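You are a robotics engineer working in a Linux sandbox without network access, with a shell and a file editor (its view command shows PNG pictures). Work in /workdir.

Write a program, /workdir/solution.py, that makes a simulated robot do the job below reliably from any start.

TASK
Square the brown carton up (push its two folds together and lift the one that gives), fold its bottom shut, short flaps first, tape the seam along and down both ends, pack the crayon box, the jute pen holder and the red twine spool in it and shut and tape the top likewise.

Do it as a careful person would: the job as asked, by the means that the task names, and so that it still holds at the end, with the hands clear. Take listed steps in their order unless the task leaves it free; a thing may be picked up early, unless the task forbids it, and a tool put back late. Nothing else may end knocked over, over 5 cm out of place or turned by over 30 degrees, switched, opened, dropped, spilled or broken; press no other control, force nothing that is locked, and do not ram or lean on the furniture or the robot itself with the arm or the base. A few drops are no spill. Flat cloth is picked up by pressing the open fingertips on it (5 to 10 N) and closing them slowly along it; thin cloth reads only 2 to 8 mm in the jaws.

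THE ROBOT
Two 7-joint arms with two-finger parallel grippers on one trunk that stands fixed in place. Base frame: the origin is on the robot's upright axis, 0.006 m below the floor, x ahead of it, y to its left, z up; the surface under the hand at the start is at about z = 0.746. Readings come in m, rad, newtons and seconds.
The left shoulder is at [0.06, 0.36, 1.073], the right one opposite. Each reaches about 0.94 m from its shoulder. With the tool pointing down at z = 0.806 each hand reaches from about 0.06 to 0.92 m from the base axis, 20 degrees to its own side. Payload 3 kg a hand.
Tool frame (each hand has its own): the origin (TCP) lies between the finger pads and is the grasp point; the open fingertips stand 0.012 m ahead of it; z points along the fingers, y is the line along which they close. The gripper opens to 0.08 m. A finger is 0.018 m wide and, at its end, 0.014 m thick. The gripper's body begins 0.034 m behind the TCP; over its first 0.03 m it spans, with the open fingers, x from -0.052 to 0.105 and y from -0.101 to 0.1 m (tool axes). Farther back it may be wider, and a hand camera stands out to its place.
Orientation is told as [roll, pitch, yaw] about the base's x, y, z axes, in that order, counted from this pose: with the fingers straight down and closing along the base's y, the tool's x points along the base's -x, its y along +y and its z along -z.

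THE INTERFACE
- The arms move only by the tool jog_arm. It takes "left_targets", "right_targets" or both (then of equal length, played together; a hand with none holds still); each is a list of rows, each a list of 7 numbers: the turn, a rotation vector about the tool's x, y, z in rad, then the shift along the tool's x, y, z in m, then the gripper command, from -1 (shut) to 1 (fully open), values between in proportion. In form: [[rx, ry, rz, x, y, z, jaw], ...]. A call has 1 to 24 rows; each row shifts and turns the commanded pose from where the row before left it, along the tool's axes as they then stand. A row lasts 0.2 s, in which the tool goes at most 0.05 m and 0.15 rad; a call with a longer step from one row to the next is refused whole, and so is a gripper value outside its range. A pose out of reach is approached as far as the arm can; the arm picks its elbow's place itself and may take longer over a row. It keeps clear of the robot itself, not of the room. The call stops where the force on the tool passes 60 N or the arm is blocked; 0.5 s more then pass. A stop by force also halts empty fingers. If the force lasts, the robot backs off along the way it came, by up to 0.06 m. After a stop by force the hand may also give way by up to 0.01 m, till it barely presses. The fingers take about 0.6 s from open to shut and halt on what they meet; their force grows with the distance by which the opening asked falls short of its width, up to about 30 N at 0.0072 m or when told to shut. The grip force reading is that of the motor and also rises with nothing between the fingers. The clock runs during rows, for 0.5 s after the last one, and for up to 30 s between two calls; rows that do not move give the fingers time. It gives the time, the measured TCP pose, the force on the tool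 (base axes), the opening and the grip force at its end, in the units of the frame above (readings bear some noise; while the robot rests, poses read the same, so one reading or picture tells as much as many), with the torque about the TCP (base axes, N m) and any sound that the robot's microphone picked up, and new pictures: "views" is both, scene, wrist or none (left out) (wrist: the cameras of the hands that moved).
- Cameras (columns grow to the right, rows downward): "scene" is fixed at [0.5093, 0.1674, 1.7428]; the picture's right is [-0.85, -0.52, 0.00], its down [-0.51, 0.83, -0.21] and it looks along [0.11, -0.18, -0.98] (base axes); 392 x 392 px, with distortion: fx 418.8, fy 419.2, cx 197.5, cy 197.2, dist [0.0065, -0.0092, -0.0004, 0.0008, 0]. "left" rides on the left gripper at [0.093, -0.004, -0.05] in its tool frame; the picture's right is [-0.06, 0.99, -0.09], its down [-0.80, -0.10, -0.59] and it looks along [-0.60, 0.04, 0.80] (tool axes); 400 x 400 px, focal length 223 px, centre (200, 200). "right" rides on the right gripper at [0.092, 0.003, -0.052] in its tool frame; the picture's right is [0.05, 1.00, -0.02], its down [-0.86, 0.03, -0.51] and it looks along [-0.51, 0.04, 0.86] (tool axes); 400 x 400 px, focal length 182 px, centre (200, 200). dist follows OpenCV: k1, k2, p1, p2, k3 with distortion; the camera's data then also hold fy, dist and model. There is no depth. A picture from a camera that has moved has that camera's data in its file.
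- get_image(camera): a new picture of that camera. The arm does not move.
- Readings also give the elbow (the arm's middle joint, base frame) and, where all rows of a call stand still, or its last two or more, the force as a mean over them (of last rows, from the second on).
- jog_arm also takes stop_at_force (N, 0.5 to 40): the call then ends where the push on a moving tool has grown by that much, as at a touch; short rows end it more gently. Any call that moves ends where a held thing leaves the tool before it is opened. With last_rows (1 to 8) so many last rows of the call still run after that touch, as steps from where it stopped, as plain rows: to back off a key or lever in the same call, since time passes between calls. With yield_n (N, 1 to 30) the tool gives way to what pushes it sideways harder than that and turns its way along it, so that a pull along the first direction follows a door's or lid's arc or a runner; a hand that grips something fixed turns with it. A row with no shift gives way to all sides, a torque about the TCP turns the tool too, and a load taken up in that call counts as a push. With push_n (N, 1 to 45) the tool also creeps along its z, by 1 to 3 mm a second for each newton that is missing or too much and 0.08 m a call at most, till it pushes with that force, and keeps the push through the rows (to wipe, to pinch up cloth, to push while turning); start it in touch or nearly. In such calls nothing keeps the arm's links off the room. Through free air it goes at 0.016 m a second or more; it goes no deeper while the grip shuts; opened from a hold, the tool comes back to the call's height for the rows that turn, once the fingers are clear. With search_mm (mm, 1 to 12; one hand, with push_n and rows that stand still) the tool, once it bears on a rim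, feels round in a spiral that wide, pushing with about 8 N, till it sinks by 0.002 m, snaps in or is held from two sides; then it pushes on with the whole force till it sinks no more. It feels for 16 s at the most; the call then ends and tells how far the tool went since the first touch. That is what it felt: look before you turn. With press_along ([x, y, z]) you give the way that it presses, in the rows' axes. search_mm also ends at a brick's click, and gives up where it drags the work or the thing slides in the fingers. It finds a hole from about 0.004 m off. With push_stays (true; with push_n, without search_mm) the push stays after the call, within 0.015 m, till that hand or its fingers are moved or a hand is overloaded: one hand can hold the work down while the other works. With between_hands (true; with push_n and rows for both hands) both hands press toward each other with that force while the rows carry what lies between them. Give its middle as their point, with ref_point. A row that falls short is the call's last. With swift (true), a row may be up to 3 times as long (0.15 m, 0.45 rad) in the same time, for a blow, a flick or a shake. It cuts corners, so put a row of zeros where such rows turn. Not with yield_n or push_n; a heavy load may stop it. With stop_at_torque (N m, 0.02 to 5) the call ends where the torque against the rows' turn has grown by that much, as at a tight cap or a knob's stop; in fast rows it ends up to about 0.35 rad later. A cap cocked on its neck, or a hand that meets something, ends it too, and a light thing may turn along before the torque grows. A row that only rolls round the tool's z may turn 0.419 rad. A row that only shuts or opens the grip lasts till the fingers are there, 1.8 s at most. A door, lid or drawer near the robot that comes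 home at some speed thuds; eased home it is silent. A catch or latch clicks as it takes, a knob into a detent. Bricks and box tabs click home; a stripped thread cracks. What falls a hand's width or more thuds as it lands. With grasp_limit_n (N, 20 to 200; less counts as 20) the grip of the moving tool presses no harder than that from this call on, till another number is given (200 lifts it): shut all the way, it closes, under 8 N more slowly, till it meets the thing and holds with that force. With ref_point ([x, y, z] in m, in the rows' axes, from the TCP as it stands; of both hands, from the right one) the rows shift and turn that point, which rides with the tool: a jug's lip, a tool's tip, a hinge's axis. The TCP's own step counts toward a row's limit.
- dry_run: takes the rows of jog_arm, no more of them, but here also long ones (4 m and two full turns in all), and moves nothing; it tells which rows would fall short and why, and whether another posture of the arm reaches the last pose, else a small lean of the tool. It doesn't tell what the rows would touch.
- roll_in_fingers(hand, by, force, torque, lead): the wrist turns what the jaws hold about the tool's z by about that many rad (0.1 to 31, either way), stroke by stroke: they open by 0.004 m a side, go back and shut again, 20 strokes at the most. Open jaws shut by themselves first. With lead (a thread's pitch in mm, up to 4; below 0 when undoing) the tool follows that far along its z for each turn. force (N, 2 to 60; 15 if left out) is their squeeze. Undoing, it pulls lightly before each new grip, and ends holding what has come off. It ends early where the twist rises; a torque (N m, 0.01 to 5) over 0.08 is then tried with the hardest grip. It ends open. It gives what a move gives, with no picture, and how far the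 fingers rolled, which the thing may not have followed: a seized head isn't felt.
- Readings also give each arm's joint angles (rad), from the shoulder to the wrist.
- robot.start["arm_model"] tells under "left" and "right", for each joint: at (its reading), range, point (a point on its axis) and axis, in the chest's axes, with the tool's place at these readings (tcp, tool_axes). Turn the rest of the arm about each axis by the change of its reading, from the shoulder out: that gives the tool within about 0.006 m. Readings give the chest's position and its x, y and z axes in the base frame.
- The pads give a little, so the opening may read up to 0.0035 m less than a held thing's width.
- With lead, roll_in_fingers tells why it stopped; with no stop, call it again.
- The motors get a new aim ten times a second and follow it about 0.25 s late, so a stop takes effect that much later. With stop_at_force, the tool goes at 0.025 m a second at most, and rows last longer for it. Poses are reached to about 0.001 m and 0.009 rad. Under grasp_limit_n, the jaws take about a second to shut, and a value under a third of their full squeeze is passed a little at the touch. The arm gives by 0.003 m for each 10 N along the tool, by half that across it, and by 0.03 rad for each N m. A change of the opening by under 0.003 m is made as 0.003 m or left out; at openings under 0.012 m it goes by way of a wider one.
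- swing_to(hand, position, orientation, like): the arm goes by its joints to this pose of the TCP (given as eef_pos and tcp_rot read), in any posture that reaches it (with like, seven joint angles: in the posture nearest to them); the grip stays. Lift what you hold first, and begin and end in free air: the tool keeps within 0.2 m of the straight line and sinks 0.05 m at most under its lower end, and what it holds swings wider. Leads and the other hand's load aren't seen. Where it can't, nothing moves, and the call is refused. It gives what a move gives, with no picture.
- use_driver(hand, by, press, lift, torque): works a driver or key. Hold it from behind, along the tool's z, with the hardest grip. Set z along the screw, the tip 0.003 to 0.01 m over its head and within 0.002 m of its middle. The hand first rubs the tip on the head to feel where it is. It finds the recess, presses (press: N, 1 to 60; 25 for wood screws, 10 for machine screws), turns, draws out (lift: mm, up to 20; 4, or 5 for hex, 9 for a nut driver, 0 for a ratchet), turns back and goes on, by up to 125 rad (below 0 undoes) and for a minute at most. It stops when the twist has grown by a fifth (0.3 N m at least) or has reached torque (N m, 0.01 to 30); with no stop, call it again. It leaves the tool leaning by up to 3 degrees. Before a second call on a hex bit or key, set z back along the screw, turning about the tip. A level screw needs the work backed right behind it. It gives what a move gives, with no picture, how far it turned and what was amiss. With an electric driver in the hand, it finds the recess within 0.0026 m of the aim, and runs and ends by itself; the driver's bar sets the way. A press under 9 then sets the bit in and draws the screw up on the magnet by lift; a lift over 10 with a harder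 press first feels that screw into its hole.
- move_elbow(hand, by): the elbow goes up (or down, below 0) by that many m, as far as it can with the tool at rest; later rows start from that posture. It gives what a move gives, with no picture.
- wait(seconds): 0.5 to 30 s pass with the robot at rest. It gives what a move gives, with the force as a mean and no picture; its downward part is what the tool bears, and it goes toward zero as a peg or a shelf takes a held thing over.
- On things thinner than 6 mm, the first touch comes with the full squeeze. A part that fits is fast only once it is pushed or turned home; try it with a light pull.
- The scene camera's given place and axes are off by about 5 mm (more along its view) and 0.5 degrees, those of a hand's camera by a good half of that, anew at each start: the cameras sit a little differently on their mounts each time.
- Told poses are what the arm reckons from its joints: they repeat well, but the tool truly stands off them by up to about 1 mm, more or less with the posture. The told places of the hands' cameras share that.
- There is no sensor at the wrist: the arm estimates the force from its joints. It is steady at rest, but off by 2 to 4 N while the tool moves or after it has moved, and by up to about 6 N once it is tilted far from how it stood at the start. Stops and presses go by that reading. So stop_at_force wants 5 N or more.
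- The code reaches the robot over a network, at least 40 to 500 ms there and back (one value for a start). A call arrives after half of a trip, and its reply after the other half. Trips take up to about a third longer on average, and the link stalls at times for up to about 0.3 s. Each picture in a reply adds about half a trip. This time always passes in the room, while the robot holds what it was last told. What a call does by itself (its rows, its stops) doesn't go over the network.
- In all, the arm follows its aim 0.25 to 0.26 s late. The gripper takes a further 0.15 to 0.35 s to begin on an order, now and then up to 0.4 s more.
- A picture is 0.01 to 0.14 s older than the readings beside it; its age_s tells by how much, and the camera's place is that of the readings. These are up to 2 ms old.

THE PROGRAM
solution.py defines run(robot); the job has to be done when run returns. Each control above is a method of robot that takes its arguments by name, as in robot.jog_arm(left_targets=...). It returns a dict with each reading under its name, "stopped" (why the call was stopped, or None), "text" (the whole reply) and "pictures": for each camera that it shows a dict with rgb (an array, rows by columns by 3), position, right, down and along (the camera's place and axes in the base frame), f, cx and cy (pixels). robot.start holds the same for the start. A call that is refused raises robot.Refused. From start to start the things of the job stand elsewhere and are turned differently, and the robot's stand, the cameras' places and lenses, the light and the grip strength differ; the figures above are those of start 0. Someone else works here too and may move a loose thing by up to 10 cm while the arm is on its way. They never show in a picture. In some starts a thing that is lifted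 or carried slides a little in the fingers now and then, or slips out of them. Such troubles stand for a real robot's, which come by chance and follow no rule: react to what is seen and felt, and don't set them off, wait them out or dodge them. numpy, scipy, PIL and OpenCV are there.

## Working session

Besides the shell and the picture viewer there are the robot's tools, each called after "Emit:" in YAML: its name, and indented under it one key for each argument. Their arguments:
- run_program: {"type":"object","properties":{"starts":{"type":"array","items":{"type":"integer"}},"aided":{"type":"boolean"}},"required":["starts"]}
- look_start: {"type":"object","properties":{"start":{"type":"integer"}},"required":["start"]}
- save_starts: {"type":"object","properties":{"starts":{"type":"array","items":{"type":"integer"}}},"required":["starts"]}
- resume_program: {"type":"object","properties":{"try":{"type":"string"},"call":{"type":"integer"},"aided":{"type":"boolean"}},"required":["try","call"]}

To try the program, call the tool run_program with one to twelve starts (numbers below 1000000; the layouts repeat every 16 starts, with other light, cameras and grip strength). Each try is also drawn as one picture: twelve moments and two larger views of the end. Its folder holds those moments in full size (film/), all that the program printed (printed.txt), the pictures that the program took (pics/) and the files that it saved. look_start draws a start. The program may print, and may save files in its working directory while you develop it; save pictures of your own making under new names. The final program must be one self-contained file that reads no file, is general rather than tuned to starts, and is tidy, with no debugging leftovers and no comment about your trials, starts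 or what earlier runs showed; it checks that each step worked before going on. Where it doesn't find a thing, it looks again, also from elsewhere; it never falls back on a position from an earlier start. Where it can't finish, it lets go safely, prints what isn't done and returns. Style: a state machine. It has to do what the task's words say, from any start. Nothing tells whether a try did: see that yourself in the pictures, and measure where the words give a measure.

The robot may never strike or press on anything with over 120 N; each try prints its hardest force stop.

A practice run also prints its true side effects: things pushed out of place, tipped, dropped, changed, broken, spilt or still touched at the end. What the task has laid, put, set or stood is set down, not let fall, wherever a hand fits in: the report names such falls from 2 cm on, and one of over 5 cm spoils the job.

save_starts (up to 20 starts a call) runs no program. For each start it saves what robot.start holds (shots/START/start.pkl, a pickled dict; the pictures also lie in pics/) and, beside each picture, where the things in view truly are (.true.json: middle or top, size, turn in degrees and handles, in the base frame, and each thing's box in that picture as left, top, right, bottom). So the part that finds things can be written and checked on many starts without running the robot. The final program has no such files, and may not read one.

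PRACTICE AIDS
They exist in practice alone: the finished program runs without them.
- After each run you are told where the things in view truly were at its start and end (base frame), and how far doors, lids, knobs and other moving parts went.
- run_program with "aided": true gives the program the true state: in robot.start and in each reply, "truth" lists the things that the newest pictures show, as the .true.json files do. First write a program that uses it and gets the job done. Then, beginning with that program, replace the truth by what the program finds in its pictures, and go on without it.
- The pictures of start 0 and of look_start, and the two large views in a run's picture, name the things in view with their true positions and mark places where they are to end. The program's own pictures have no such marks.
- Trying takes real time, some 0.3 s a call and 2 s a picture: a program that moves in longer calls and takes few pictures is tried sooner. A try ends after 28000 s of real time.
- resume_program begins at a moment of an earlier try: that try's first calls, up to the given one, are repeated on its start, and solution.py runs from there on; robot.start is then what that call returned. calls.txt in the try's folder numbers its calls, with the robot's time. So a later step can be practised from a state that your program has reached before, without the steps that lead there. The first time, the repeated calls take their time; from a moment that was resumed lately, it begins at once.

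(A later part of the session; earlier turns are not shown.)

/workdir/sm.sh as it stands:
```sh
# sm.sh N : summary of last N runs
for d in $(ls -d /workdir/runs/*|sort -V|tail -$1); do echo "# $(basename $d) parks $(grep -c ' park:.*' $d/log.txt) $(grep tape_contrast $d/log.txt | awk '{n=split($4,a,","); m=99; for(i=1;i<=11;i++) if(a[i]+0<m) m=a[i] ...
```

Emit:
run_program:
  starts: [94,95,96,97,98,99,100,101,102,103,105,152]

```text
start 94: the program ran to its end; ended at 908 s after 434 calls; force stops 0; side effects: none; picture: runs/101_start94/film.png
truly, at the start (base frame, m): brown carton middle [0.571, 0.155, 0.741], turned -36.0 degrees; crayon box middle [0.637, 0.43, 0.751], turned 94.0 degrees; brown carton inside top [0.543, 0.117, 0.818], turned -36.0 degrees; jute pen holder middle [0.413, 0.312, 0.776], turned -19.0 degrees; red twine spool middle [0.508, 0.422, 0.761], turned -61.0 degrees; brown carton left bottom flap middle [0.491, 0.105, 0.747], turned to 0.0 degrees (shut 90.0, open 0.0); brown carton front bottom flap middle [0.517, 0.081, 0.741], turned to 0.0 degrees (shut 90.0, open 0.0); brown carton left wall middle [0.542, 0.175, 0.747], turned to 2.0 degrees (shut 90.0, open 0.0); brown carton back bottom flap middle [0.638, -0.008, 0.75], turned to 0.0 degrees (shut 90.0, open 0.0); brown carton left top flap middle [0.594, 0.246, 0.747], turned to 0.0 degrees (shut 90.0, open 0.0); brown carton back wall middle [0.692, 0.066, 0.75], turned to 178.0 degrees (shut 90.0, open 0.0); brown carton front top flap middle [0.625, 0.228, 0.741], turned to 0.0 degrees (shut 90.0, open 0.0); brown carton back top flap middle [0.746, 0.14, 0.75], turned to 0.0 degrees (shut 90.0, open 0.0); red tape gun middle [0.578, -0.313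, 0.768], turned 56.0 degrees
truly, at the end (base frame, m): brown carton middle [0.515, 0.092, 0.794], turned 0.0 degrees; brown carton left top flap middle [0.445, 0.016, 0.843], turned to 90.6 degrees (shut 90.0, open 0.0); brown carton front top flap middle [0.516, 0.054, 0.847], turned to 90.4 degrees (shut 90.0, open 0.0); brown carton back top flap middle [0.522, -0.023, 0.847], turned to 90.3 degrees (shut 90.0, open 0.0); brown carton back wall middle [0.523, -0.061, 0.794], turned to 92.5 degrees (shut 90.0, open 0.0); brown carton left wall middle [0.407, 0.015, 0.794], turned to 87.5 degrees (shut 90.0, open 0.0); brown carton right top flap middle [0.593, 0.014, 0.842], turned to 91.6 degrees (shut 90.0, open 0.0); red tape gun middle [0.579, -0.31, 0.768], turned 57.0 degrees; brown carton right wall middle [0.631, 0.016, 0.794], turned to 87.5 degrees (shut 90.0, open 0.0)
truly, parts that move: brown carton left bottom flap turns from 90 (shut) to 0 (open) degrees: 0 at the start, 0 to 170.2 on the way, 89.7 at the end; brown carton front bottom flap turns from 90 (shut) to 0 (open) degrees: 0 at the start, -0.2 to 90.3 on the way, 90 at the end; brown carton left wall turns from 90 (shut) to 0 (open) degrees: 2 at the start, 2 to 92.5 on the way, 87.5 at the end; brown carton back bottom flap turns from 90 (shut) to 0 (open) degrees: 0 at the start, 0 to 90.4 on the way, 90 at the end; brown carton left top flap turns from 90 (shut) to 0 (open) degrees: 0 at the start, 0 to 170.5 on the way, 90.6 at the end; brown carton back wall turns from 90 (shut) to 0 (open) degrees: 178 at the start, 87.5 to 178 on the way, 92.5 at the end; brown carton front top flap turns from 90 (shut) to 0 (open) degrees: 0 at the start, -97.6 to 90.4 on the way, 90.4 at the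 end; brown carton back top flap turns from 90 (shut) to 0 (open) degrees: 0 at the start, -96.9 to 90.4 on the way, 90.3 at the end

start 95: the program ran to its end; ended at 917 s after 425 calls; force stops 0; side effects: none; picture: runs/101_start95/film.png
truly, at the start (base frame, m): brown carton middle [0.633, 0.046, 0.734], turned -106.0 degrees; crayon box middle [0.828, 0.285, 0.743], turned 17.0 degrees; brown carton inside top [0.588, 0.059, 0.811], turned -106.0 degrees; jute pen holder middle [0.645, 0.431, 0.768], turned -83.0 degrees; red twine spool middle [0.587, 0.244, 0.754], turned 166.0 degrees; brown carton back bottom flap middle [0.505, -0.074, 0.743], turned to 0.0 degrees (shut 90.0, open 0.0); brown carton right bottom flap middle [0.499, -0.109, 0.737], turned to -0.0 degrees (shut 90.0, open 0.0); brown carton back wall middle [0.593, -0.098, 0.743], turned to 178.0 degrees (shut 90.0, open 0.0); brown carton right wall middle [0.583, -0.132, 0.737], turned to 2.0 degrees (shut 90.0, open 0.0); brown carton back top flap middle [0.681, -0.123, 0.743], turned to 0.0 degrees (shut 90.0, open 0.0); brown carton right top flap middle [0.667, -0.156, 0.737], turned to -0.0 degrees (shut 90.0, open 0.0); brown carton front bottom flap middle [0.545, 0.071, 0.734], turned to 0.0 degrees (shut 90.0, open 0.0); brown carton left bottom flap middle [0.559, 0.103, 0.741], turned to 0.0 degrees (shut 90.0, open 0.0); brown carton left wall middle [0.643, 0.08, 0.741], turned to 2.0 degrees (shut 90.0, open 0.0); brown carton front top flap middle [0.721, 0.021, 0.734], turned to 0.0 degrees (shut 90.0, open 0.0); red tape gun middle [0.704, -0.287, 0.761], turned 13.0 degrees
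truly, at the end (base frame, m): brown carton middle [0.605, 0.063, 0.787], turned -10.0 degrees; brown carton left top flap middle [0.523, 0.0, 0.836], turned to 91.2 degrees (shut 90.0, open 0.0); brown carton front top flap middle [0.598, 0.025, 0.84], turned to 90.4 degrees (shut 90.0, open 0.0); brown carton back top flap middle [0.592, -0.052, 0.84], turned to 90.3 degrees (shut 90.0, open 0.0); brown carton back wall middle [0.585, -0.09, 0.787], turned to 92.5 degrees (shut 90.0, open 0.0); brown carton left wall middle [0.485, 0.005, 0.787], turned to 87.5 degrees (shut 90.0, open 0.0); brown carton right top flap middle [0.668, -0.027, 0.835], turned to 91.7 degrees (shut 90.0, open 0.0); brown carton right wall middle [0.705, -0.032, 0.787], turned to 87.5 degrees (shut 90.0, open 0.0); red tape gun middle [0.708, -0.287, 0.761], turned 13.0 degrees
truly, parts that move: brown carton back bottom flap turns from 90 (shut) to 0 (open) degrees: 0 at the start, -0.9 to 90.3 on the way, 90 at the end; brown carton right bottom flap turns from 90 (shut) to 0 (open) degrees: -0 at the start, -0 to 167.7 on the way, 89.7 at the end; brown carton back wall turns from 90 (shut) to 0 (open) degrees: 178 at the start, 83.3 to 178 on the way, 92.5 at the end; brown carton right wall turns from 90 (shut) to 0 (open) degrees: 2 at the start, 2 to 96.7 on the way, 87.5 at the end; brown carton back top flap turns from 90 (shut) to 0 (open) degrees: 0 at the start, -97.8 to 90.4 on the way, 90.3 at the end; brown carton right top flap turns from 90 (shut) to 0 (open) degrees: -0 at the start, -0 to 171.9 on the way, 91.7 at the end; brown carton front bottom flap turns from 90 (shut) to 0 (open) degrees: 0 at the start, -1.2 to 90.3 on the way, 90 at the end; brown carton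 left bottom flap turns from 90 (shut) to 0 (open) degrees: 0 at the start, 0 to 170.3 on the way, 89.7 at the end

start 96: the program ran to its end; ended at 895 s after 457 calls; force stops 0; side effects: none; picture: runs/101_start96/film.png
truly, at the start (base frame, m): brown carton middle [0.586, -0.062, 0.749], turned -90.0 degrees; crayon box middle [0.729, 0.243, 0.759], turned 90.0 degrees; brown carton inside top [0.539, -0.062, 0.825], turned -90.0 degrees; jute pen holder middle [0.517, 0.196, 0.781], turned 66.0 degrees; red twine spool middle [0.627, 0.295, 0.768], turned -64.0 degrees; brown carton front bottom flap middle [0.495, -0.062, 0.749], turned to 0.0 degrees (shut 90.0, open 0.0); brown carton back bottom flap middle [0.496, -0.212, 0.757], turned to 0.2 degrees (shut 90.0, open 0.0); brown carton left bottom flap middle [0.499, -0.027, 0.755], turned to 0.0 degrees (shut 90.0, open 0.0); brown carton back wall middle [0.587, -0.212, 0.757], turned to 178.0 degrees (shut 90.0, open 0.0); brown carton left wall middle [0.586, -0.027, 0.755], turned to 2.0 degrees (shut 90.0, open 0.0); brown carton right bottom flap middle [0.5, -0.247, 0.751], turned to -0.0 degrees (shut 90.0, open 0.0); brown carton right wall middle [0.587, -0.247, 0.751], turned to 2.0 degrees (shut 90.0, open 0.0); brown carton left top flap middle [0.673, -0.026, 0.755], turned to 0.0 degrees (shut 90.0, open 0.0); brown carton front top flap middle [0.678, -0.061, 0.749], turned to 0.0 degrees (shut 90.0, open 0.0); brown carton back top flap middle [0.679, -0.211, 0.757], turned to 0.0 degrees (shut 90.0, open 0.0); brown carton right top flap middle [0.675, -0.246, 0.751], turned to -0.0 degrees (shut 90.0, open 0.0)
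truly, at the end (base frame, m): brown carton middle [0.558, 0.087, 0.801], turned -4.0 degrees; brown carton left top flap middle [0.483, 0.017, 0.85], turned to 90.4 degrees (shut 90.0, open 0.0); brown carton front top flap middle [0.555, 0.049, 0.854], turned to 90.4 degrees (shut 90.0, open 0.0); brown carton back top flap middle [0.557, -0.028, 0.854], turned to 90.3 degrees (shut 90.0, open 0.0); brown carton back wall middle [0.554, -0.066, 0.801], turned to 92.5 degrees (shut 90.0, open 0.0); brown carton left wall middle [0.444, 0.017, 0.801], turned to 87.5 degrees (shut 90.0, open 0.0); red tape gun middle [0.583, -0.395, 0.775], turned -57.0 degrees
truly, parts that move: brown carton front bottom flap turns from 90 (shut) to 0 (open) degrees: 0 at the start, -1.9 to 90.3 on the way, 90 at the end; brown carton back bottom flap turns from 90 (shut) to 0 (open) degrees: 0.2 at the start, -1.9 to 90.3 on the way, 90 at the end; brown carton left bottom flap turns from 90 (shut) to 0 (open) degrees: 0 at the start, 0 to 167.8 on the way, 89.7 at the end; brown carton back wall turns from 90 (shut) to 0 (open) degrees: 178 at the start, 85.3 to 178 on the way, 92.5 at the end; brown carton left wall turns from 90 (shut) to 0 (open) degrees: 2 at the start, 2 to 94.7 on the way, 87.5 at the end; brown carton right bottom flap turns from 90 (shut) to 0 (open) degrees: -0 at the start, -0 to 172 on the way, 89.7 at the end; brown carton right wall turns from 90 (shut) to 0 (open) degrees: 2 at the start, 2 to 94.7 on the way, 87.5 at the end; brown carton left top flap turns from 90 (shut) to 0 (open) degrees: 0 at the start, 0 to 170.1 on the way, 90.4 at the end

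start 97: the program ran to its end; ended at 845 s after 409 calls; force stops 0; side effects: none; picture: runs/101_start97/film.png
truly, at the start (base frame, m): crayon box middle [0.757, 0.284, 0.76], turned -97.0 degrees; brown carton inside top [0.567, 0.013, 0.825], turned -86.0 degrees; jute pen holder middle [0.503, 0.285, 0.783], turned 88.0 degrees; red twine spool middle [0.667, 0.366, 0.768], turned -141.0 degrees; brown carton back bottom flap middle [0.534, -0.14, 0.758], turned to 0.0 degrees (shut 90.0, open 0.0); brown carton front bottom flap middle [0.523, 0.01, 0.749], turned to 0.0 degrees (shut 90.0, open 0.0); brown carton left bottom flap middle [0.524, 0.045, 0.755], turned to 0.0 degrees (shut 90.0, open 0.0); brown carton back wall middle [0.625, -0.133, 0.758], turned to 178.0 degrees (shut 90.0, open 0.0); brown carton left wall middle [0.611, 0.051, 0.755], turned to 2.0 degrees (shut 90.0, open 0.0); brown carton back top flap middle [0.716, -0.127, 0.758], turned to 0.0 degrees (shut 90.0, open 0.0); brown carton front top flap middle [0.705, 0.023, 0.749], turned to 0.0 degrees (shut 90.0, open 0.0); brown carton left top flap middle [0.699, 0.058, 0.755], turned to 0.0 degrees (shut 90.0, open 0.0); red tape gun middle [0.602, -0.341, 0.776], turned -38.0 degrees
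truly, at the end (base frame, m): brown carton middle [0.544, 0.077, 0.802], turned 0.0 degrees; brown carton left top flap middle [0.473, 0.002, 0.851], turned to 90.7 degrees (shut 90.0, open 0.0); brown carton front top flap middle [0.544, 0.038, 0.855], turned to 90.4 degrees (shut 90.0, open 0.0); brown carton back top flap middle [0.55, -0.039, 0.855], turned to 90.3 degrees (shut 90.0, open 0.0); brown carton left wall middle [0.435, 0.0, 0.802], turned to 87.4 degrees (shut 90.0, open 0.0); brown carton back wall middle [0.55, -0.077, 0.802], turned to 92.6 degrees (shut 90.0, open 0.0); brown carton right top flap middle [0.621, -0.002, 0.849], turned to 92.7 degrees (shut 90.0, open 0.0); red tape gun middle [0.606, -0.345, 0.776], turned -38.0 degrees
truly, parts that move: brown carton back bottom flap turns from 90 (shut) to 0 (open) degrees: 0 at the start, 0 to 90.4 on the way, 90 at the end; brown carton front bottom flap turns from 90 (shut) to 0 (open) degrees: 0 at the start, 0 to 90.3 on the way, 90.2 at the end; brown carton left bottom flap turns from 90 (shut) to 0 (open) degrees: 0 at the start, 0 to 166.9 on the way, 89.7 at the end; brown carton back wall turns from 90 (shut) to 0 (open) degrees: 178 at the start, 82.5 to 178 on the way, 92.6 at the end; brown carton left wall turns from 90 (shut) to 0 (open) degrees: 2 at the start, 2 to 97.5 on the way, 87.4 at the end; brown carton back top flap turns from 90 (shut) to 0 (open) degrees: 0 at the start, -97.1 to 90.4 on the way, 90.3 at the end; brown carton front top flap turns from 90 (shut) to 0 (open) degrees: 0 at the start, -96.3 to 90.4 on the way, 90.4 at the end; brown carton left top flap turns from 90 (shut) to 0 (open) degrees: 0 at the start, 0 to 170.3 on the way, 90.7 at the end

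start 98: the program ran to its end; ended at 1223 s after 697 calls; force stops 2, the hardest at 82 N; side effects: none; picture: runs/101_start98/film.png
truly, at the start (base frame, m): brown carton middle [0.585, -0.027, 0.739], turned -109.0 degrees; crayon box middle [0.727, 0.206, 0.749], turned -14.0 degrees; brown carton inside top [0.54, -0.012, 0.815], turned -109.0 degrees; jute pen holder middle [0.499, 0.183, 0.771], turned -106.0 degrees; red twine spool middle [0.597, 0.231, 0.759], turned -38.0 degrees; brown carton back top flap middle [0.623, -0.198, 0.748], turned to 0.0 degrees (shut 90.0, open 0.0); brown carton back wall middle [0.536, -0.169, 0.748], turned to 178.0 degrees (shut 90.0, open 0.0); red tape gun middle [0.556, -0.422, 0.766], turned -11.0 degrees; brown carton back bottom flap middle [0.45, -0.14, 0.748], turned to 0.0 degrees (shut 90.0, open 0.0); brown carton front top flap middle [0.671, -0.057, 0.739], turned to 0.0 degrees (shut 90.0, open 0.0); brown carton left top flap middle [0.679, -0.022, 0.745], turned to 0.0 degrees (shut 90.0, open 0.0); brown carton left wall middle [0.596, 0.006, 0.745], turned to 2.0 degrees (shut 90.0, open 0.0); brown carton front bottom flap middle [0.498, 0.002, 0.739], turned to 0.0 degrees (shut 90.0, open 0.0); brown carton left bottom flap middle [0.513, 0.034, 0.745], turned to 0.0 degrees (shut 90.0, open 0.0); carton leaflet middle [0.928, -0.128, 0.87], turned -97.0 degrees
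truly, at the end (base frame, m): brown carton middle [0.559, 0.084, 0.792], turned -4.0 degrees; red tape gun middle [0.558, -0.425, 0.766], turned -11.0 degrees; brown carton left top flap middle [0.484, 0.014, 0.841], turned to 90.3 degrees (shut 90.0, open 0.0); brown carton front top flap middle [0.557, 0.046, 0.845], turned to 90.4 degrees (shut 90.0, open 0.0); brown carton left wall middle [0.446, 0.015, 0.792], turned to 87.5 degrees (shut 90.0, open 0.0); brown carton back wall middle [0.555, -0.07, 0.792], turned to 92.5 degrees (shut 90.0, open 0.0); brown carton back top flap middle [0.558, -0.032, 0.845], turned to 90.3 degrees (shut 90.0, open 0.0)
truly, parts that move: brown carton back top flap turns from 90 (shut) to 0 (open) degrees: 0 at the start, -96.6 to 90.4 on the way, 90.3 at the end; brown carton back wall turns from 90 (shut) to 0 (open) degrees: 178 at the start, 84.5 to 178 on the way, 92.5 at the end; brown carton back bottom flap turns from 90 (shut) to 0 (open) degrees: 0 at the start, 0 to 90.4 on the way, 90 at the end; brown carton front top flap turns from 90 (shut) to 0 (open) degrees: 0 at the start, -96.8 to 90.4 on the way, 90.4 at the end; brown carton left top flap turns from 90 (shut) to 0 (open) degrees: 0 at the start, 0 to 169.5 on the way, 90.3 at the end; brown carton left wall turns from 90 (shut) to 0 (open) degrees: 2 at the start, 2 to 95.5 on the way, 87.5 at the end; brown carton front bottom flap turns from 90 (shut) to 0 (open) degrees: 0 at the start, 0 to 90.3 on the way, 90 at the end; brown carton left bottom flap turns from 90 (shut) to 0 (open) degrees: 0 at the start, 0 to 164.5 on the way, 89.7 at the end

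start 99: the program ran to its end; ended at 884 s after 393 calls; force stops 0; side effects: none; picture: runs/101_start99/film.png
truly, at the start (base frame, m): brown carton middle [0.631, 0.188, 0.739], turned -56.0 degrees; crayon box middle [0.754, 0.366, 0.748], turned -105.0 degrees; brown carton inside top [0.592, 0.161, 0.815], turned -56.0 degrees; jute pen holder middle [0.522, 0.391, 0.77], turned -63.0 degrees; red twine spool middle [0.594, 0.473, 0.758], turned 172.0 degrees; brown carton back bottom flap middle [0.64, 0.012, 0.748], turned to 0.0 degrees (shut 90.0, open 0.0); brown carton front bottom flap middle [0.555, 0.136, 0.739], turned to 0.0 degrees (shut 90.0, open 0.0); brown carton back wall middle [0.715, 0.064, 0.748], turned to 178.0 degrees (shut 90.0, open 0.0); brown carton left bottom flap middle [0.539, 0.167, 0.745], turned to 0.0 degrees (shut 90.0, open 0.0); brown carton left wall middle [0.611, 0.217, 0.745], turned to 2.0 degrees (shut 90.0, open 0.0); red tape gun middle [0.72, -0.248, 0.766], turned -38.0 degrees; brown carton back top flap middle [0.791, 0.116, 0.748], turned to 0.0 degrees (shut 90.0, open 0.0); brown carton front top flap middle [0.706, 0.239, 0.739], turned to 0.0 degrees (shut 90.0, open 0.0); brown carton left top flap middle [0.683, 0.266, 0.745], turned to 0.0 degrees (shut 90.0, open 0.0)
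truly, at the end (base frame, m): brown carton middle [0.589, 0.088, 0.792], turned -8.0 degrees; brown carton left top flap middle [0.508, 0.023, 0.841], turned to 90.5 degrees (shut 90.0, open 0.0); brown carton front top flap middle [0.583, 0.05, 0.845], turned to 90.4 degrees (shut 90.0, open 0.0); brown carton back top flap middle [0.578, -0.028, 0.845], turned to 90.3 degrees (shut 90.0, open 0.0); brown carton left wall middle [0.47, 0.027, 0.792], turned to 87.5 degrees (shut 90.0, open 0.0); brown carton back wall middle [0.573, -0.065, 0.792], turned to 92.5 degrees (shut 90.0, open 0.0); brown carton right top flap middle [0.653, -0.001, 0.839], turned to 92.3 degrees (shut 90.0, open 0.0)
truly, parts that move: brown carton back bottom flap turns from 90 (shut) to 0 (open) degrees: 0 at the start, -2 to 90.4 on the way, 90 at the end; brown carton front bottom flap turns from 90 (shut) to 0 (open) degrees: 0 at the start, -2.2 to 90.3 on the way, 90 at the end; brown carton back wall turns from 90 (shut) to 0 (open) degrees: 178 at the start, 86.9 to 178 on the way, 92.5 at the end; brown carton left bottom flap turns from 90 (shut) to 0 (open) degrees: 0 at the start, 0 to 168.2 on the way, 89.7 at the end; brown carton left wall turns from 90 (shut) to 0 (open) degrees: 2 at the start, 2 to 93.1 on the way, 87.5 at the end; brown carton back top flap turns from 90 (shut) to 0 (open) degrees: 0 at the start, -97.2 to 90.4 on the way, 90.3 at the end; brown carton front top flap turns from 90 (shut) to 0 (open) degrees: 0 at the start, -97.2 to 90.4 on the way, 90.4 at the end; brown carton left top flap turns from 90 (shut) to 0 (open) degrees: 0 at the start, 0 to 169.3 on the way, 90.5 at the end

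start 100: the program ran to its end; ended at 1037 s after 610 calls; force stops 0; side effects: none; picture: runs/101_start100/film.png
truly, at the start (base frame, m): brown carton middle [0.601, 0.001, 0.732], turned -69.0 degrees; crayon box middle [0.729, 0.299, 0.743], turned 104.0 degrees; brown carton inside top [0.557, -0.016, 0.809], turned -69.0 degrees; jute pen holder middle [0.537, 0.234, 0.764], turned -150.0 degrees; red twine spool middle [0.622, 0.339, 0.753], turned 15.0 degrees; brown carton back bottom flap middle [0.57, -0.172, 0.741], turned to 0.0 degrees (shut 90.0, open 0.0); brown carton front bottom flap middle [0.516, -0.032, 0.732], turned to 0.0 degrees (shut 90.0, open 0.0); brown carton left bottom flap middle [0.507, 0.002, 0.739], turned to 0.0 degrees (shut 90.0, open 0.0); brown carton back wall middle [0.655, -0.139, 0.741], turned to 178.0 degrees (shut 90.0, open 0.0); brown carton left wall middle [0.589, 0.033, 0.739], turned to 2.0 degrees (shut 90.0, open 0.0); brown carton back top flap middle [0.74, -0.106, 0.741], turned to 0.0 degrees (shut 90.0, open 0.0); red tape gun middle [0.677, -0.371, 0.76], turned 35.0 degrees; brown carton front top flap middle [0.686, 0.033, 0.732], turned to 0.0 degrees (shut 90.0, open 0.0); brown carton left top flap middle [0.67, 0.065, 0.739], turned to 0.0 degrees (shut 90.0, open 0.0)
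truly, at the end (base frame, m): brown carton middle [0.593, 0.066, 0.785], turned -8.0 degrees; brown carton left top flap middle [0.513, 0.001, 0.835], turned to 90.3 degrees (shut 90.0, open 0.0); brown carton front top flap middle [0.588, 0.028, 0.838], turned to 90.4 degrees (shut 90.0, open 0.0); brown carton back top flap middle [0.583, -0.049, 0.838], turned to 90.3 degrees (shut 90.0, open 0.0); brown carton left wall middle [0.475, 0.005, 0.785], turned to 87.4 degrees (shut 90.0, open 0.0); brown carton back wall middle [0.578, -0.087, 0.785], turned to 92.6 degrees (shut 90.0, open 0.0); brown carton right top flap middle [0.658, -0.022, 0.834], turned to 91.3 degrees (shut 90.0, open 0.0); brown carton right wall middle [0.696, -0.026, 0.785], turned to 87.4 degrees (shut 90.0, open 0.0)
truly, parts that move: brown carton back bottom flap turns from 90 (shut) to 0 (open) degrees: 0 at the start, -1.5 to 90.3 on the way, 90 at the end; brown carton front bottom flap turns from 90 (shut) to 0 (open) degrees: 0 at the start, -1.6 to 90.3 on the way, 90 at the end; brown carton left bottom flap turns from 90 (shut) to 0 (open) degrees: 0 at the start, 0 to 169.8 on the way, 89.7 at the end; brown carton back wall turns from 90 (shut) to 0 (open) degrees: 178 at the start, 87.6 to 178 on the way, 92.6 at the end; brown carton left wall turns from 90 (shut) to 0 (open) degrees: 2 at the start, 2 to 92.4 on the way, 87.4 at the end; brown carton back top flap turns from 90 (shut) to 0 (open) degrees: 0 at the start, -96.9 to 90.4 on the way, 90.3 at the end; brown carton front top flap turns from 90 (shut) to 0 (open) degrees: 0 at the start, -96.6 to 90.4 on the way, 90.4 at the end; brown carton left top flap turns from 90 (shut) to 0 (open) degrees: 0 at the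 start, 0 to 169.2 on the way, 90.3 at the end

start 101: the program ran to its end; ended at 859 s after 407 calls; force stops 0; side effects: none; picture: runs/101_start101/film.png
truly, at the start (base frame, m): brown carton middle [0.632, -0.045, 0.744], turned -71.0 degrees; crayon box middle [0.731, 0.229, 0.754], turned -50.0 degrees; brown carton inside top [0.587, -0.06, 0.821], turned -71.0 degrees; jute pen holder middle [0.574, 0.219, 0.777], turned 55.0 degrees; red twine spool middle [0.576, 0.343, 0.763], turned 98.0 degrees; brown carton back bottom flap middle [0.594, -0.216, 0.753], turned to 0.0 degrees (shut 90.0, open 0.0); brown carton back wall middle [0.68, -0.187, 0.753], turned to 178.0 degrees (shut 90.0, open 0.0); brown carton front bottom flap middle [0.545, -0.075, 0.744], turned to 0.0 degrees (shut 90.0, open 0.0); brown carton left bottom flap middle [0.538, -0.04, 0.751], turned to 0.0 degrees (shut 90.0, open 0.0); brown carton back top flap middle [0.767, -0.157, 0.753], turned to 0.0 degrees (shut 90.0, open 0.0); brown carton left wall middle [0.621, -0.012, 0.751], turned to 2.0 degrees (shut 90.0, open 0.0); red tape gun middle [0.603, -0.435, 0.771], turned 40.0 degrees; brown carton front top flap middle [0.718, -0.016, 0.744], turned to 0.0 degrees (shut 90.0, open 0.0); brown carton left top flap middle [0.703, 0.016, 0.751], turned to 0.0 degrees (shut 90.0, open 0.0); carton leaflet middle [0.921, -0.099, 0.875], turned -82.0 degrees
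truly, at the end (base frame, m): brown carton middle [0.544, 0.077, 0.797], turned -6.0 degrees; brown carton left top flap middle [0.466, 0.01, 0.846], turned to 90.8 degrees (shut 90.0, open 0.0); brown carton front top flap middle [0.54, 0.039, 0.85], turned to 90.4 degrees (shut 90.0, open 0.0); brown carton back top flap middle [0.539, -0.038, 0.85], turned to 90.3 degrees (shut 90.0, open 0.0); brown carton left wall middle [0.428, 0.012, 0.797], turned to 87.4 degrees (shut 90.0, open 0.0); brown carton back wall middle [0.534, -0.076, 0.797], turned to 92.6 degrees (shut 90.0, open 0.0); brown carton right top flap middle [0.613, -0.009, 0.846], turned to 91.3 degrees (shut 90.0, open 0.0); brown carton right wall middle [0.651, -0.011, 0.797], turned to 87.4 degrees (shut 90.0, open 0.0)
truly, parts that move: brown carton back bottom flap turns from 90 (shut) to 0 (open) degrees: 0 at the start, -0.2 to 90.4 on the way, 90 at the end; brown carton back wall turns from 90 (shut) to 0 (open) degrees: 178 at the start, 85.5 to 178 on the way, 92.6 at the end; brown carton front bottom flap turns from 90 (shut) to 0 (open) degrees: 0 at the start, 0 to 90.3 on the way, 90 at the end; brown carton left bottom flap turns from 90 (shut) to 0 (open) degrees: 0 at the start, 0 to 165.7 on the way, 89.7 at the end; brown carton back top flap turns from 90 (shut) to 0 (open) degrees: 0 at the start, -97.4 to 90.4 on the way, 90.3 at the end; brown carton left wall turns from 90 (shut) to 0 (open) degrees: 2 at the start, 2 to 94.5 on the way, 87.4 at the end; brown carton front top flap turns from 90 (shut) to 0 (open) degrees: 0 at the start, -96.2 to 90.4 on the way, 90.4 at the end; brown carton left top flap turns from 90 (shut) to 0 (open) degrees: 0 at the start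, 0 to 170.5 on the way, 90.8 at the end

start 102: the program ran to its end; ended at 749 s after 386 calls; force stops 0; side effects: none; picture: runs/101_start102/film.png
truly, at the start (base frame, m): brown carton middle [0.53, 0.077, 0.734], turned -85.0 degrees; crayon box middle [0.688, 0.298, 0.743], turned 52.0 degrees; brown carton inside top [0.483, 0.073, 0.811], turned -85.0 degrees; jute pen holder middle [0.452, 0.323, 0.766], turned 172.0 degrees; red twine spool middle [0.508, 0.383, 0.753], turned 142.0 degrees; brown carton back top flap middle [0.634, -0.065, 0.743], turned to 0.0 degrees (shut 90.0, open 0.0); carton leaflet middle [0.878, -0.079, 0.865], turned -98.0 degrees; brown carton right top flap middle [0.633, -0.1, 0.736], turned to -0.0 degrees (shut 90.0, open 0.0); brown carton back wall middle [0.543, -0.072, 0.743], turned to 178.0 degrees (shut 90.0, open 0.0); brown carton right wall middle [0.546, -0.108, 0.736], turned to 2.0 degrees (shut 90.0, open 0.0); brown carton front top flap middle [0.621, 0.085, 0.734], turned to 0.0 degrees (shut 90.0, open 0.0); brown carton left top flap middle [0.614, 0.119, 0.74], turned to 0.0 degrees (shut 90.0, open 0.0); brown carton left wall middle [0.527, 0.112, 0.74], turned to 2.0 degrees (shut 90.0, open 0.0); brown carton back bottom flap middle [0.452, -0.08, 0.743], turned to 0.0 degrees (shut 90.0, open 0.0); brown carton right bottom flap middle [0.459, -0.115, 0.736], turned to -0.0 degrees (shut 90.0, open 0.0); brown carton front bottom flap middle [0.439, 0.069, 0.734], turned to 0.0 degrees (shut 90.0, open 0.0)
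truly, at the end (base frame, m): brown carton middle [0.507, 0.082, 0.787], turned -8.0 degrees; brown carton left top flap middle [0.427, 0.017, 0.836], turned to 90.8 degrees (shut 90.0, open 0.0); brown carton front top flap middle [0.502, 0.044, 0.84], turned to 90.4 degrees (shut 90.0, open 0.0); brown carton back top flap middle [0.498, -0.033, 0.84], turned to 90.3 degrees (shut 90.0, open 0.0); brown carton left wall middle [0.389, 0.02, 0.787], turned to 87.5 degrees (shut 90.0, open 0.0); brown carton back wall middle [0.493, -0.071, 0.787], turned to 92.5 degrees (shut 90.0, open 0.0); red tape gun middle [0.532, -0.306, 0.761], turned -36.0 degrees
truly, parts that move: brown carton back top flap turns from 90 (shut) to 0 (open) degrees: 0 at the start, -97.9 to 90.4 on the way, 90.3 at the end; brown carton right top flap turns from 90 (shut) to 0 (open) degrees: -0 at the start, -0 to 170 on the way, 90.4 at the end; brown carton back wall turns from 90 (shut) to 0 (open) degrees: 178 at the start, 84.9 to 178 on the way, 92.5 at the end; brown carton right wall turns from 90 (shut) to 0 (open) degrees: 2 at the start, 2 to 95.1 on the way, 87.5 at the end; brown carton front top flap turns from 90 (shut) to 0 (open) degrees: 0 at the start, -97.7 to 90.4 on the way, 90.4 at the end; brown carton left top flap turns from 90 (shut) to 0 (open) degrees: 0 at the start, 0 to 172 on the way, 90.8 at the end; brown carton left wall turns from 90 (shut) to 0 (open) degrees: 2 at the start, 2 to 95.1 on the way, 87.5 at the end; brown carton back bottom flap turns from 90 (shut) to 0 (open) degrees: 0 at the start, 0 to 90.4 on the way, 90 at the end

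start 103: the program ran to its end; ended at 853 s after 467 calls; force stops 0; side effects: none; picture: runs/101_start103/film.png
truly, at the start (base frame, m): brown carton middle [0.478, 0.107, 0.737], turned -104.0 degrees; crayon box middle [0.672, 0.285, 0.748], turned -103.0 degrees; brown carton inside top [0.433, 0.118, 0.814], turned -104.0 degrees; jute pen holder middle [0.483, 0.319, 0.768], turned 31.0 degrees; red twine spool middle [0.534, 0.419, 0.757], turned 8.0 degrees; brown carton left bottom flap middle [0.402, 0.162, 0.744], turned to 0.0 degrees (shut 90.0, open 0.0); brown carton back top flap middle [0.532, -0.06, 0.746], turned to 0.0 degrees (shut 90.0, open 0.0); brown carton front top flap middle [0.567, 0.086, 0.737], turned to 0.0 degrees (shut 90.0, open 0.0); brown carton right top flap middle [0.52, -0.093, 0.74], turned to -0.0 degrees (shut 90.0, open 0.0); brown carton left wall middle [0.487, 0.141, 0.744], turned to 2.0 degrees (shut 90.0, open 0.0); brown carton left top flap middle [0.572, 0.121, 0.744], turned to 0.0 degrees (shut 90.0, open 0.0); brown carton front bottom flap middle [0.39, 0.129, 0.737], turned to 0.0 degrees (shut 90.0, open 0.0); brown carton back wall middle [0.443, -0.039, 0.746], turned to 178.0 degrees (shut 90.0, open 0.0); brown carton right wall middle [0.435, -0.073, 0.74], turned to 2.0 degrees (shut 90.0, open 0.0); carton leaflet middle [0.89, -0.122, 0.868], turned -77.0 degrees; red tape gun middle [0.508, -0.265, 0.764], turned 20.0 degrees
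truly, at the end (base frame, m): brown carton middle [0.515, 0.071, 0.79], turned -10.0 degrees; brown carton left top flap middle [0.433, 0.009, 0.839], turned to 90.4 degrees (shut 90.0, open 0.0); brown carton front top flap middle [0.509, 0.034, 0.843], turned to 90.4 degrees (shut 90.0, open 0.0); brown carton back top flap middle [0.502, -0.043, 0.843], turned to 90.3 degrees (shut 90.0, open 0.0); brown carton back wall middle [0.495, -0.081, 0.79], turned to 92.5 degrees (shut 90.0, open 0.0); brown carton left wall middle [0.395, 0.014, 0.79], turned to 87.5 degrees (shut 90.0, open 0.0); brown carton right top flap middle [0.578, -0.019, 0.839], turned to 91.2 degrees (shut 90.0, open 0.0); red tape gun middle [0.505, -0.26, 0.764], turned 21.0 degrees
truly, parts that move: brown carton left bottom flap turns from 90 (shut) to 0 (open) degrees: 0 at the start, 0 to 172 on the way, 89.7 at the end; brown carton back top flap turns from 90 (shut) to 0 (open) degrees: 0 at the start, -97.4 to 90.4 on the way, 90.3 at the end; brown carton front top flap turns from 90 (shut) to 0 (open) degrees: 0 at the start, -97.4 to 90.4 on the way, 90.4 at the end; brown carton right top flap turns from 90 (shut) to 0 (open) degrees: -0 at the start, -0 to 172 on the way, 91.2 at the end; brown carton left wall turns from 90 (shut) to 0 (open) degrees: 2 at the start, 2 to 94.4 on the way, 87.5 at the end; brown carton left top flap turns from 90 (shut) to 0 (open) degrees: 0 at the start, 0 to 170.9 on the way, 90.4 at the end; brown carton front bottom flap turns from 90 (shut) to 0 (open) degrees: 0 at the start, 0 to 90.3 on the way, 90.2 at the end; brown carton back wall turns from 90 (shut) to 0 (open) degrees: 178 at the start, 85.6 to 178 on the way, 92.5 at the end

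start 105: the program ran to its end; ended at 951 s after 429 calls; force stops 0; side effects: none; picture: runs/101_start105/film.png
truly, at the start (base frame, m): brown carton middle [0.494, -0.051, 0.743], turned -87.0 degrees; crayon box middle [0.675, 0.24, 0.754], turned -153.0 degrees; brown carton inside top [0.447, -0.053, 0.82], turned -87.0 degrees; jute pen holder middle [0.54, 0.223, 0.777], turned 162.0 degrees; red twine spool middle [0.486, 0.124, 0.763], turned -13.0 degrees; brown carton back wall middle [0.503, -0.2, 0.752], turned to 178.0 degrees (shut 90.0, open 0.0); brown carton back top flap middle [0.594, -0.195, 0.752], turned to 0.0 degrees (shut 90.0, open 0.0); brown carton right wall middle [0.505, -0.236, 0.746], turned to 2.0 degrees (shut 90.0, open 0.0); brown carton back bottom flap middle [0.412, -0.206, 0.752], turned to 0.0 degrees (shut 90.0, open 0.0); red tape gun middle [0.536, -0.422, 0.77], turned 64.0 degrees; brown carton right bottom flap middle [0.417, -0.24, 0.746], turned to -0.0 degrees (shut 90.0, open 0.0); brown carton front top flap middle [0.585, -0.045, 0.743], turned to 0.0 degrees (shut 90.0, open 0.0); brown carton left top flap middle [0.579, -0.01, 0.75], turned to 0.0 degrees (shut 90.0, open 0.0); brown carton left wall middle [0.492, -0.016, 0.75], turned to 2.0 degrees (shut 90.0, open 0.0); carton leaflet middle [0.833, -0.125, 0.874], turned -95.0 degrees; brown carton front bottom flap middle [0.403, -0.056, 0.743], turned to 0.0 degrees (shut 90.0, open 0.0)
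truly, at the end (base frame, m): brown carton middle [0.464, 0.117, 0.796], turned -4.0 degrees; brown carton left top flap middle [0.388, 0.047, 0.844], turned to 91.6 degrees (shut 90.0, open 0.0); brown carton front top flap middle [0.461, 0.079, 0.849], turned to 90.4 degrees (shut 90.0, open 0.0); brown carton back top flap middle [0.462, 0.002, 0.849], turned to 90.3 degrees (shut 90.0, open 0.0); brown carton left wall middle [0.35, 0.048, 0.796], turned to 87.4 degrees (shut 90.0, open 0.0); brown carton back wall middle [0.46, -0.036, 0.796], turned to 92.6 degrees (shut 90.0, open 0.0)
truly, parts that move: brown carton back wall turns from 90 (shut) to 0 (open) degrees: 178 at the start, 83.4 to 178 on the way, 92.6 at the end; brown carton back top flap turns from 90 (shut) to 0 (open) degrees: 0 at the start, -97.7 to 90.4 on the way, 90.3 at the end; brown carton right wall turns from 90 (shut) to 0 (open) degrees: 2 at the start, 2 to 96.6 on the way, 87.4 at the end; brown carton back bottom flap turns from 90 (shut) to 0 (open) degrees: 0 at the start, -0.1 to 90.5 on the way, 90 at the end; brown carton right bottom flap turns from 90 (shut) to 0 (open) degrees: -0 at the start, -0 to 170.5 on the way, 89.7 at the end; brown carton front top flap turns from 90 (shut) to 0 (open) degrees: 0 at the start, -97.9 to 90.4 on the way, 90.4 at the end; brown carton left top flap turns from 90 (shut) to 0 (open) degrees: 0 at the start, 0 to 172 on the way, 91.6 at the end; brown carton left wall turns from 90 (shut) to 0 (open) degrees: 2 at the start, 2 to 96.6 on the way, 87.4 at the end

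start 152: the program ran to its end; ended at 984 s after 473 calls; force stops 0; side effects: none; picture: runs/101_start152/film.png
truly, at the start (base frame, m): crayon box middle [0.751, -0.341, 0.742], turned -10.0 degrees; brown carton inside top [0.458, -0.413, 0.81], turned -132.0 degrees; jute pen holder middle [0.569, -0.279, 0.765], turned 153.0 degrees; red twine spool middle [0.693, -0.146, 0.753], turned 11.0 degrees; brown carton back wall middle [0.392, -0.556, 0.742], turned to 178.0 degrees (shut 90.0, open 0.0); brown carton back bottom flap middle [0.324, -0.494, 0.742], turned to 0.0 degrees (shut 90.0, open 0.0); brown carton right wall middle [0.368, -0.582, 0.735], turned to 2.0 degrees (shut 90.0, open 0.0); brown carton right bottom flap middle [0.304, -0.523, 0.735], turned to -0.0 degrees (shut 90.0, open 0.0); brown carton front bottom flap middle [0.425, -0.383, 0.733], turned to 0.0 degrees (shut 90.0, open 0.0); brown carton left wall middle [0.516, -0.419, 0.739], turned to 2.0 degrees (shut 90.0, open 0.0); brown carton back top flap middle [0.46, -0.617, 0.742], turned to 0.0 degrees (shut 90.0, open 0.0); brown carton left bottom flap middle [0.451, -0.36, 0.739], turned to 0.0 degrees (shut 90.0, open 0.0); brown carton right top flap middle [0.433, -0.64, 0.735], turned to -0.0 degrees (shut 90.0, open 0.0); brown carton front top flap middle [0.56, -0.506, 0.733], turned to 0.0 degrees (shut 90.0, open 0.0); brown carton left top flap middle [0.581, -0.477, 0.739], turned to 0.0 degrees (shut 90.0, open 0.0); red tape gun middle [0.284, -0.792, 0.76], turned -38.0 degrees
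truly, at the end (base frame, m): brown carton middle [0.553, -0.184, 0.786], turned 2.0 degrees; brown carton left top flap middle [0.485, -0.261, 0.835], turned to 90.4 degrees (shut 90.0, open 0.0); brown carton front top flap middle [0.554, -0.222, 0.839], turned to 90.3 degrees (shut 90.0, open 0.0); brown carton back top flap middle [0.564, -0.299, 0.839], turned to 90.3 degrees (shut 90.0, open 0.0); brown carton left wall middle [0.447, -0.264, 0.786], turned to 87.4 degrees (shut 90.0, open 0.0); brown carton back wall middle [0.565, -0.337, 0.786], turned to 92.6 degrees (shut 90.0, open 0.0)
truly, parts that move: brown carton back wall turns from 90 (shut) to 0 (open) degrees: 178 at the start, 86.1 to 178 on the way, 92.6 at the end; brown carton back bottom flap turns from 90 (shut) to 0 (open) degrees: 0 at the start, -3.5 to 90.4 on the way, 90 at the end; brown carton right wall turns from 90 (shut) to 0 (open) degrees: 2 at the start, 2 to 93.9 on the way, 87.4 at the end; brown carton right bottom flap turns from 90 (shut) to 0 (open) degrees: -0 at the start, -0 to 172 on the way, 89.7 at the end; brown carton front bottom flap turns from 90 (shut) to 0 (open) degrees: 0 at the start, -2.4 to 90.4 on the way, 90 at the end; brown carton left wall turns from 90 (shut) to 0 (open) degrees: 2 at the start, 2 to 93.9 on the way, 87.4 at the end; brown carton back top flap turns from 90 (shut) to 0 (open) degrees: 0 at the start, -96.9 to 90.3 on the way, 90.3 at the end; brown carton left bottom flap turns from 90 (shut) to 0 (open) degrees: 0 at the start, 0 to 172 on the way, 89.7 at the end
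```

```bash
cd /workdir && cp -r src src_101 && bash sm.sh 12
```

```text
# 101_start94 parks 1 [185: 35 36,35 26,25][434: 35 35,34 21,21] snaps 2
    85 !! fold_short: the short flaps do not stay level
    255 !! pack: stopped in row 5 (left hand): the held thing left the tool
    434 !! Done.
# 101_start95 parks 2 [194: 35 43,42 28,27][425: 35 41,40 26,24] snaps 2
    425 !! Done.
# 101_start96 parks 4 [234: 34 40,40 29,27][457: 33 37,36 22,21] snaps 2
    457 !! Done.
# 101_start97 parks 2 [187: 32 45,44 26,24][409: 28 43,42 22,19] snaps 2
    409 !! Done.
# 101_start98 parks 4 [197: 37 39,36 31,29][508: 33 38,34 26,26] snaps 2
    365 !! tape: stopped in row 4 (right hand): the held thing left the tool
    444 !! tape: stopped in row 19 (right hand): the held thing left the tool
    466 !! retrieve: the fingers met something on the way down to the tape gun
    491 !! retrieve: the tape gun is not where it was seen
    547 !! retrieve: stopped in row 14 (right hand): the force on the tool passed its limit at 82 N (the readings are from after t
    584 !! retrieve: stopped in row 16 (right hand): the force on the tool passed its limit at 76 N (the readings are from after t
    616 !! retrieve: the fingers met something on the way down to the tape gun
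    697 !! Done.
# 101_start99 parks 1 [171: 46 51,51 34,29][393: 43 47,46 27,26] snaps 2
    393 !! Done.
# 101_start100 parks 4 [296: 31 45,39 28,26][610: 32 44,36 24,23] snaps 3
    95 !! fold_short: the short flaps bind
    138 !! fold_short: the short flaps do not stay level
    189 !! tape: stopped in row 5 (right hand): the held thing left the tool
    354 !! pack: stopped in row 4 (left hand): the held thing left the tool
    420 !! pack: stopped in row 5 (left hand): the held thing left the tool
    610 !! Done.
# 101_start101 parks 2 [188: 39 42,41 24,24][407: 38 37,34 21,24] snaps 2
    407 !! Done.
# 101_start102 parks 1 [167: 43 52,51 35,32][386: 42 45,45 30,26] snaps 2
    386 !! Done.
# 101_start103 parks 5 [248: 37 44,42 28,27][467: 36 40,38 22,23] snaps 2
    24 !! make_room: stopped in row 6 (right hand): the held thing left the tool
    74 !! retrieve: stopped in row 4 (left hand): the held thing left the tool
    467 !! Done.
# 101_start105 parks 3 [209: 38 44,42 30,30][429: 38 41,37 23,22] snaps 2
    429 !! Done.
# 101_start152 parks 4 [239: 42 35,38 32,32][473: 42 34,34 24,24] snaps 2
    473 !! Done.
```

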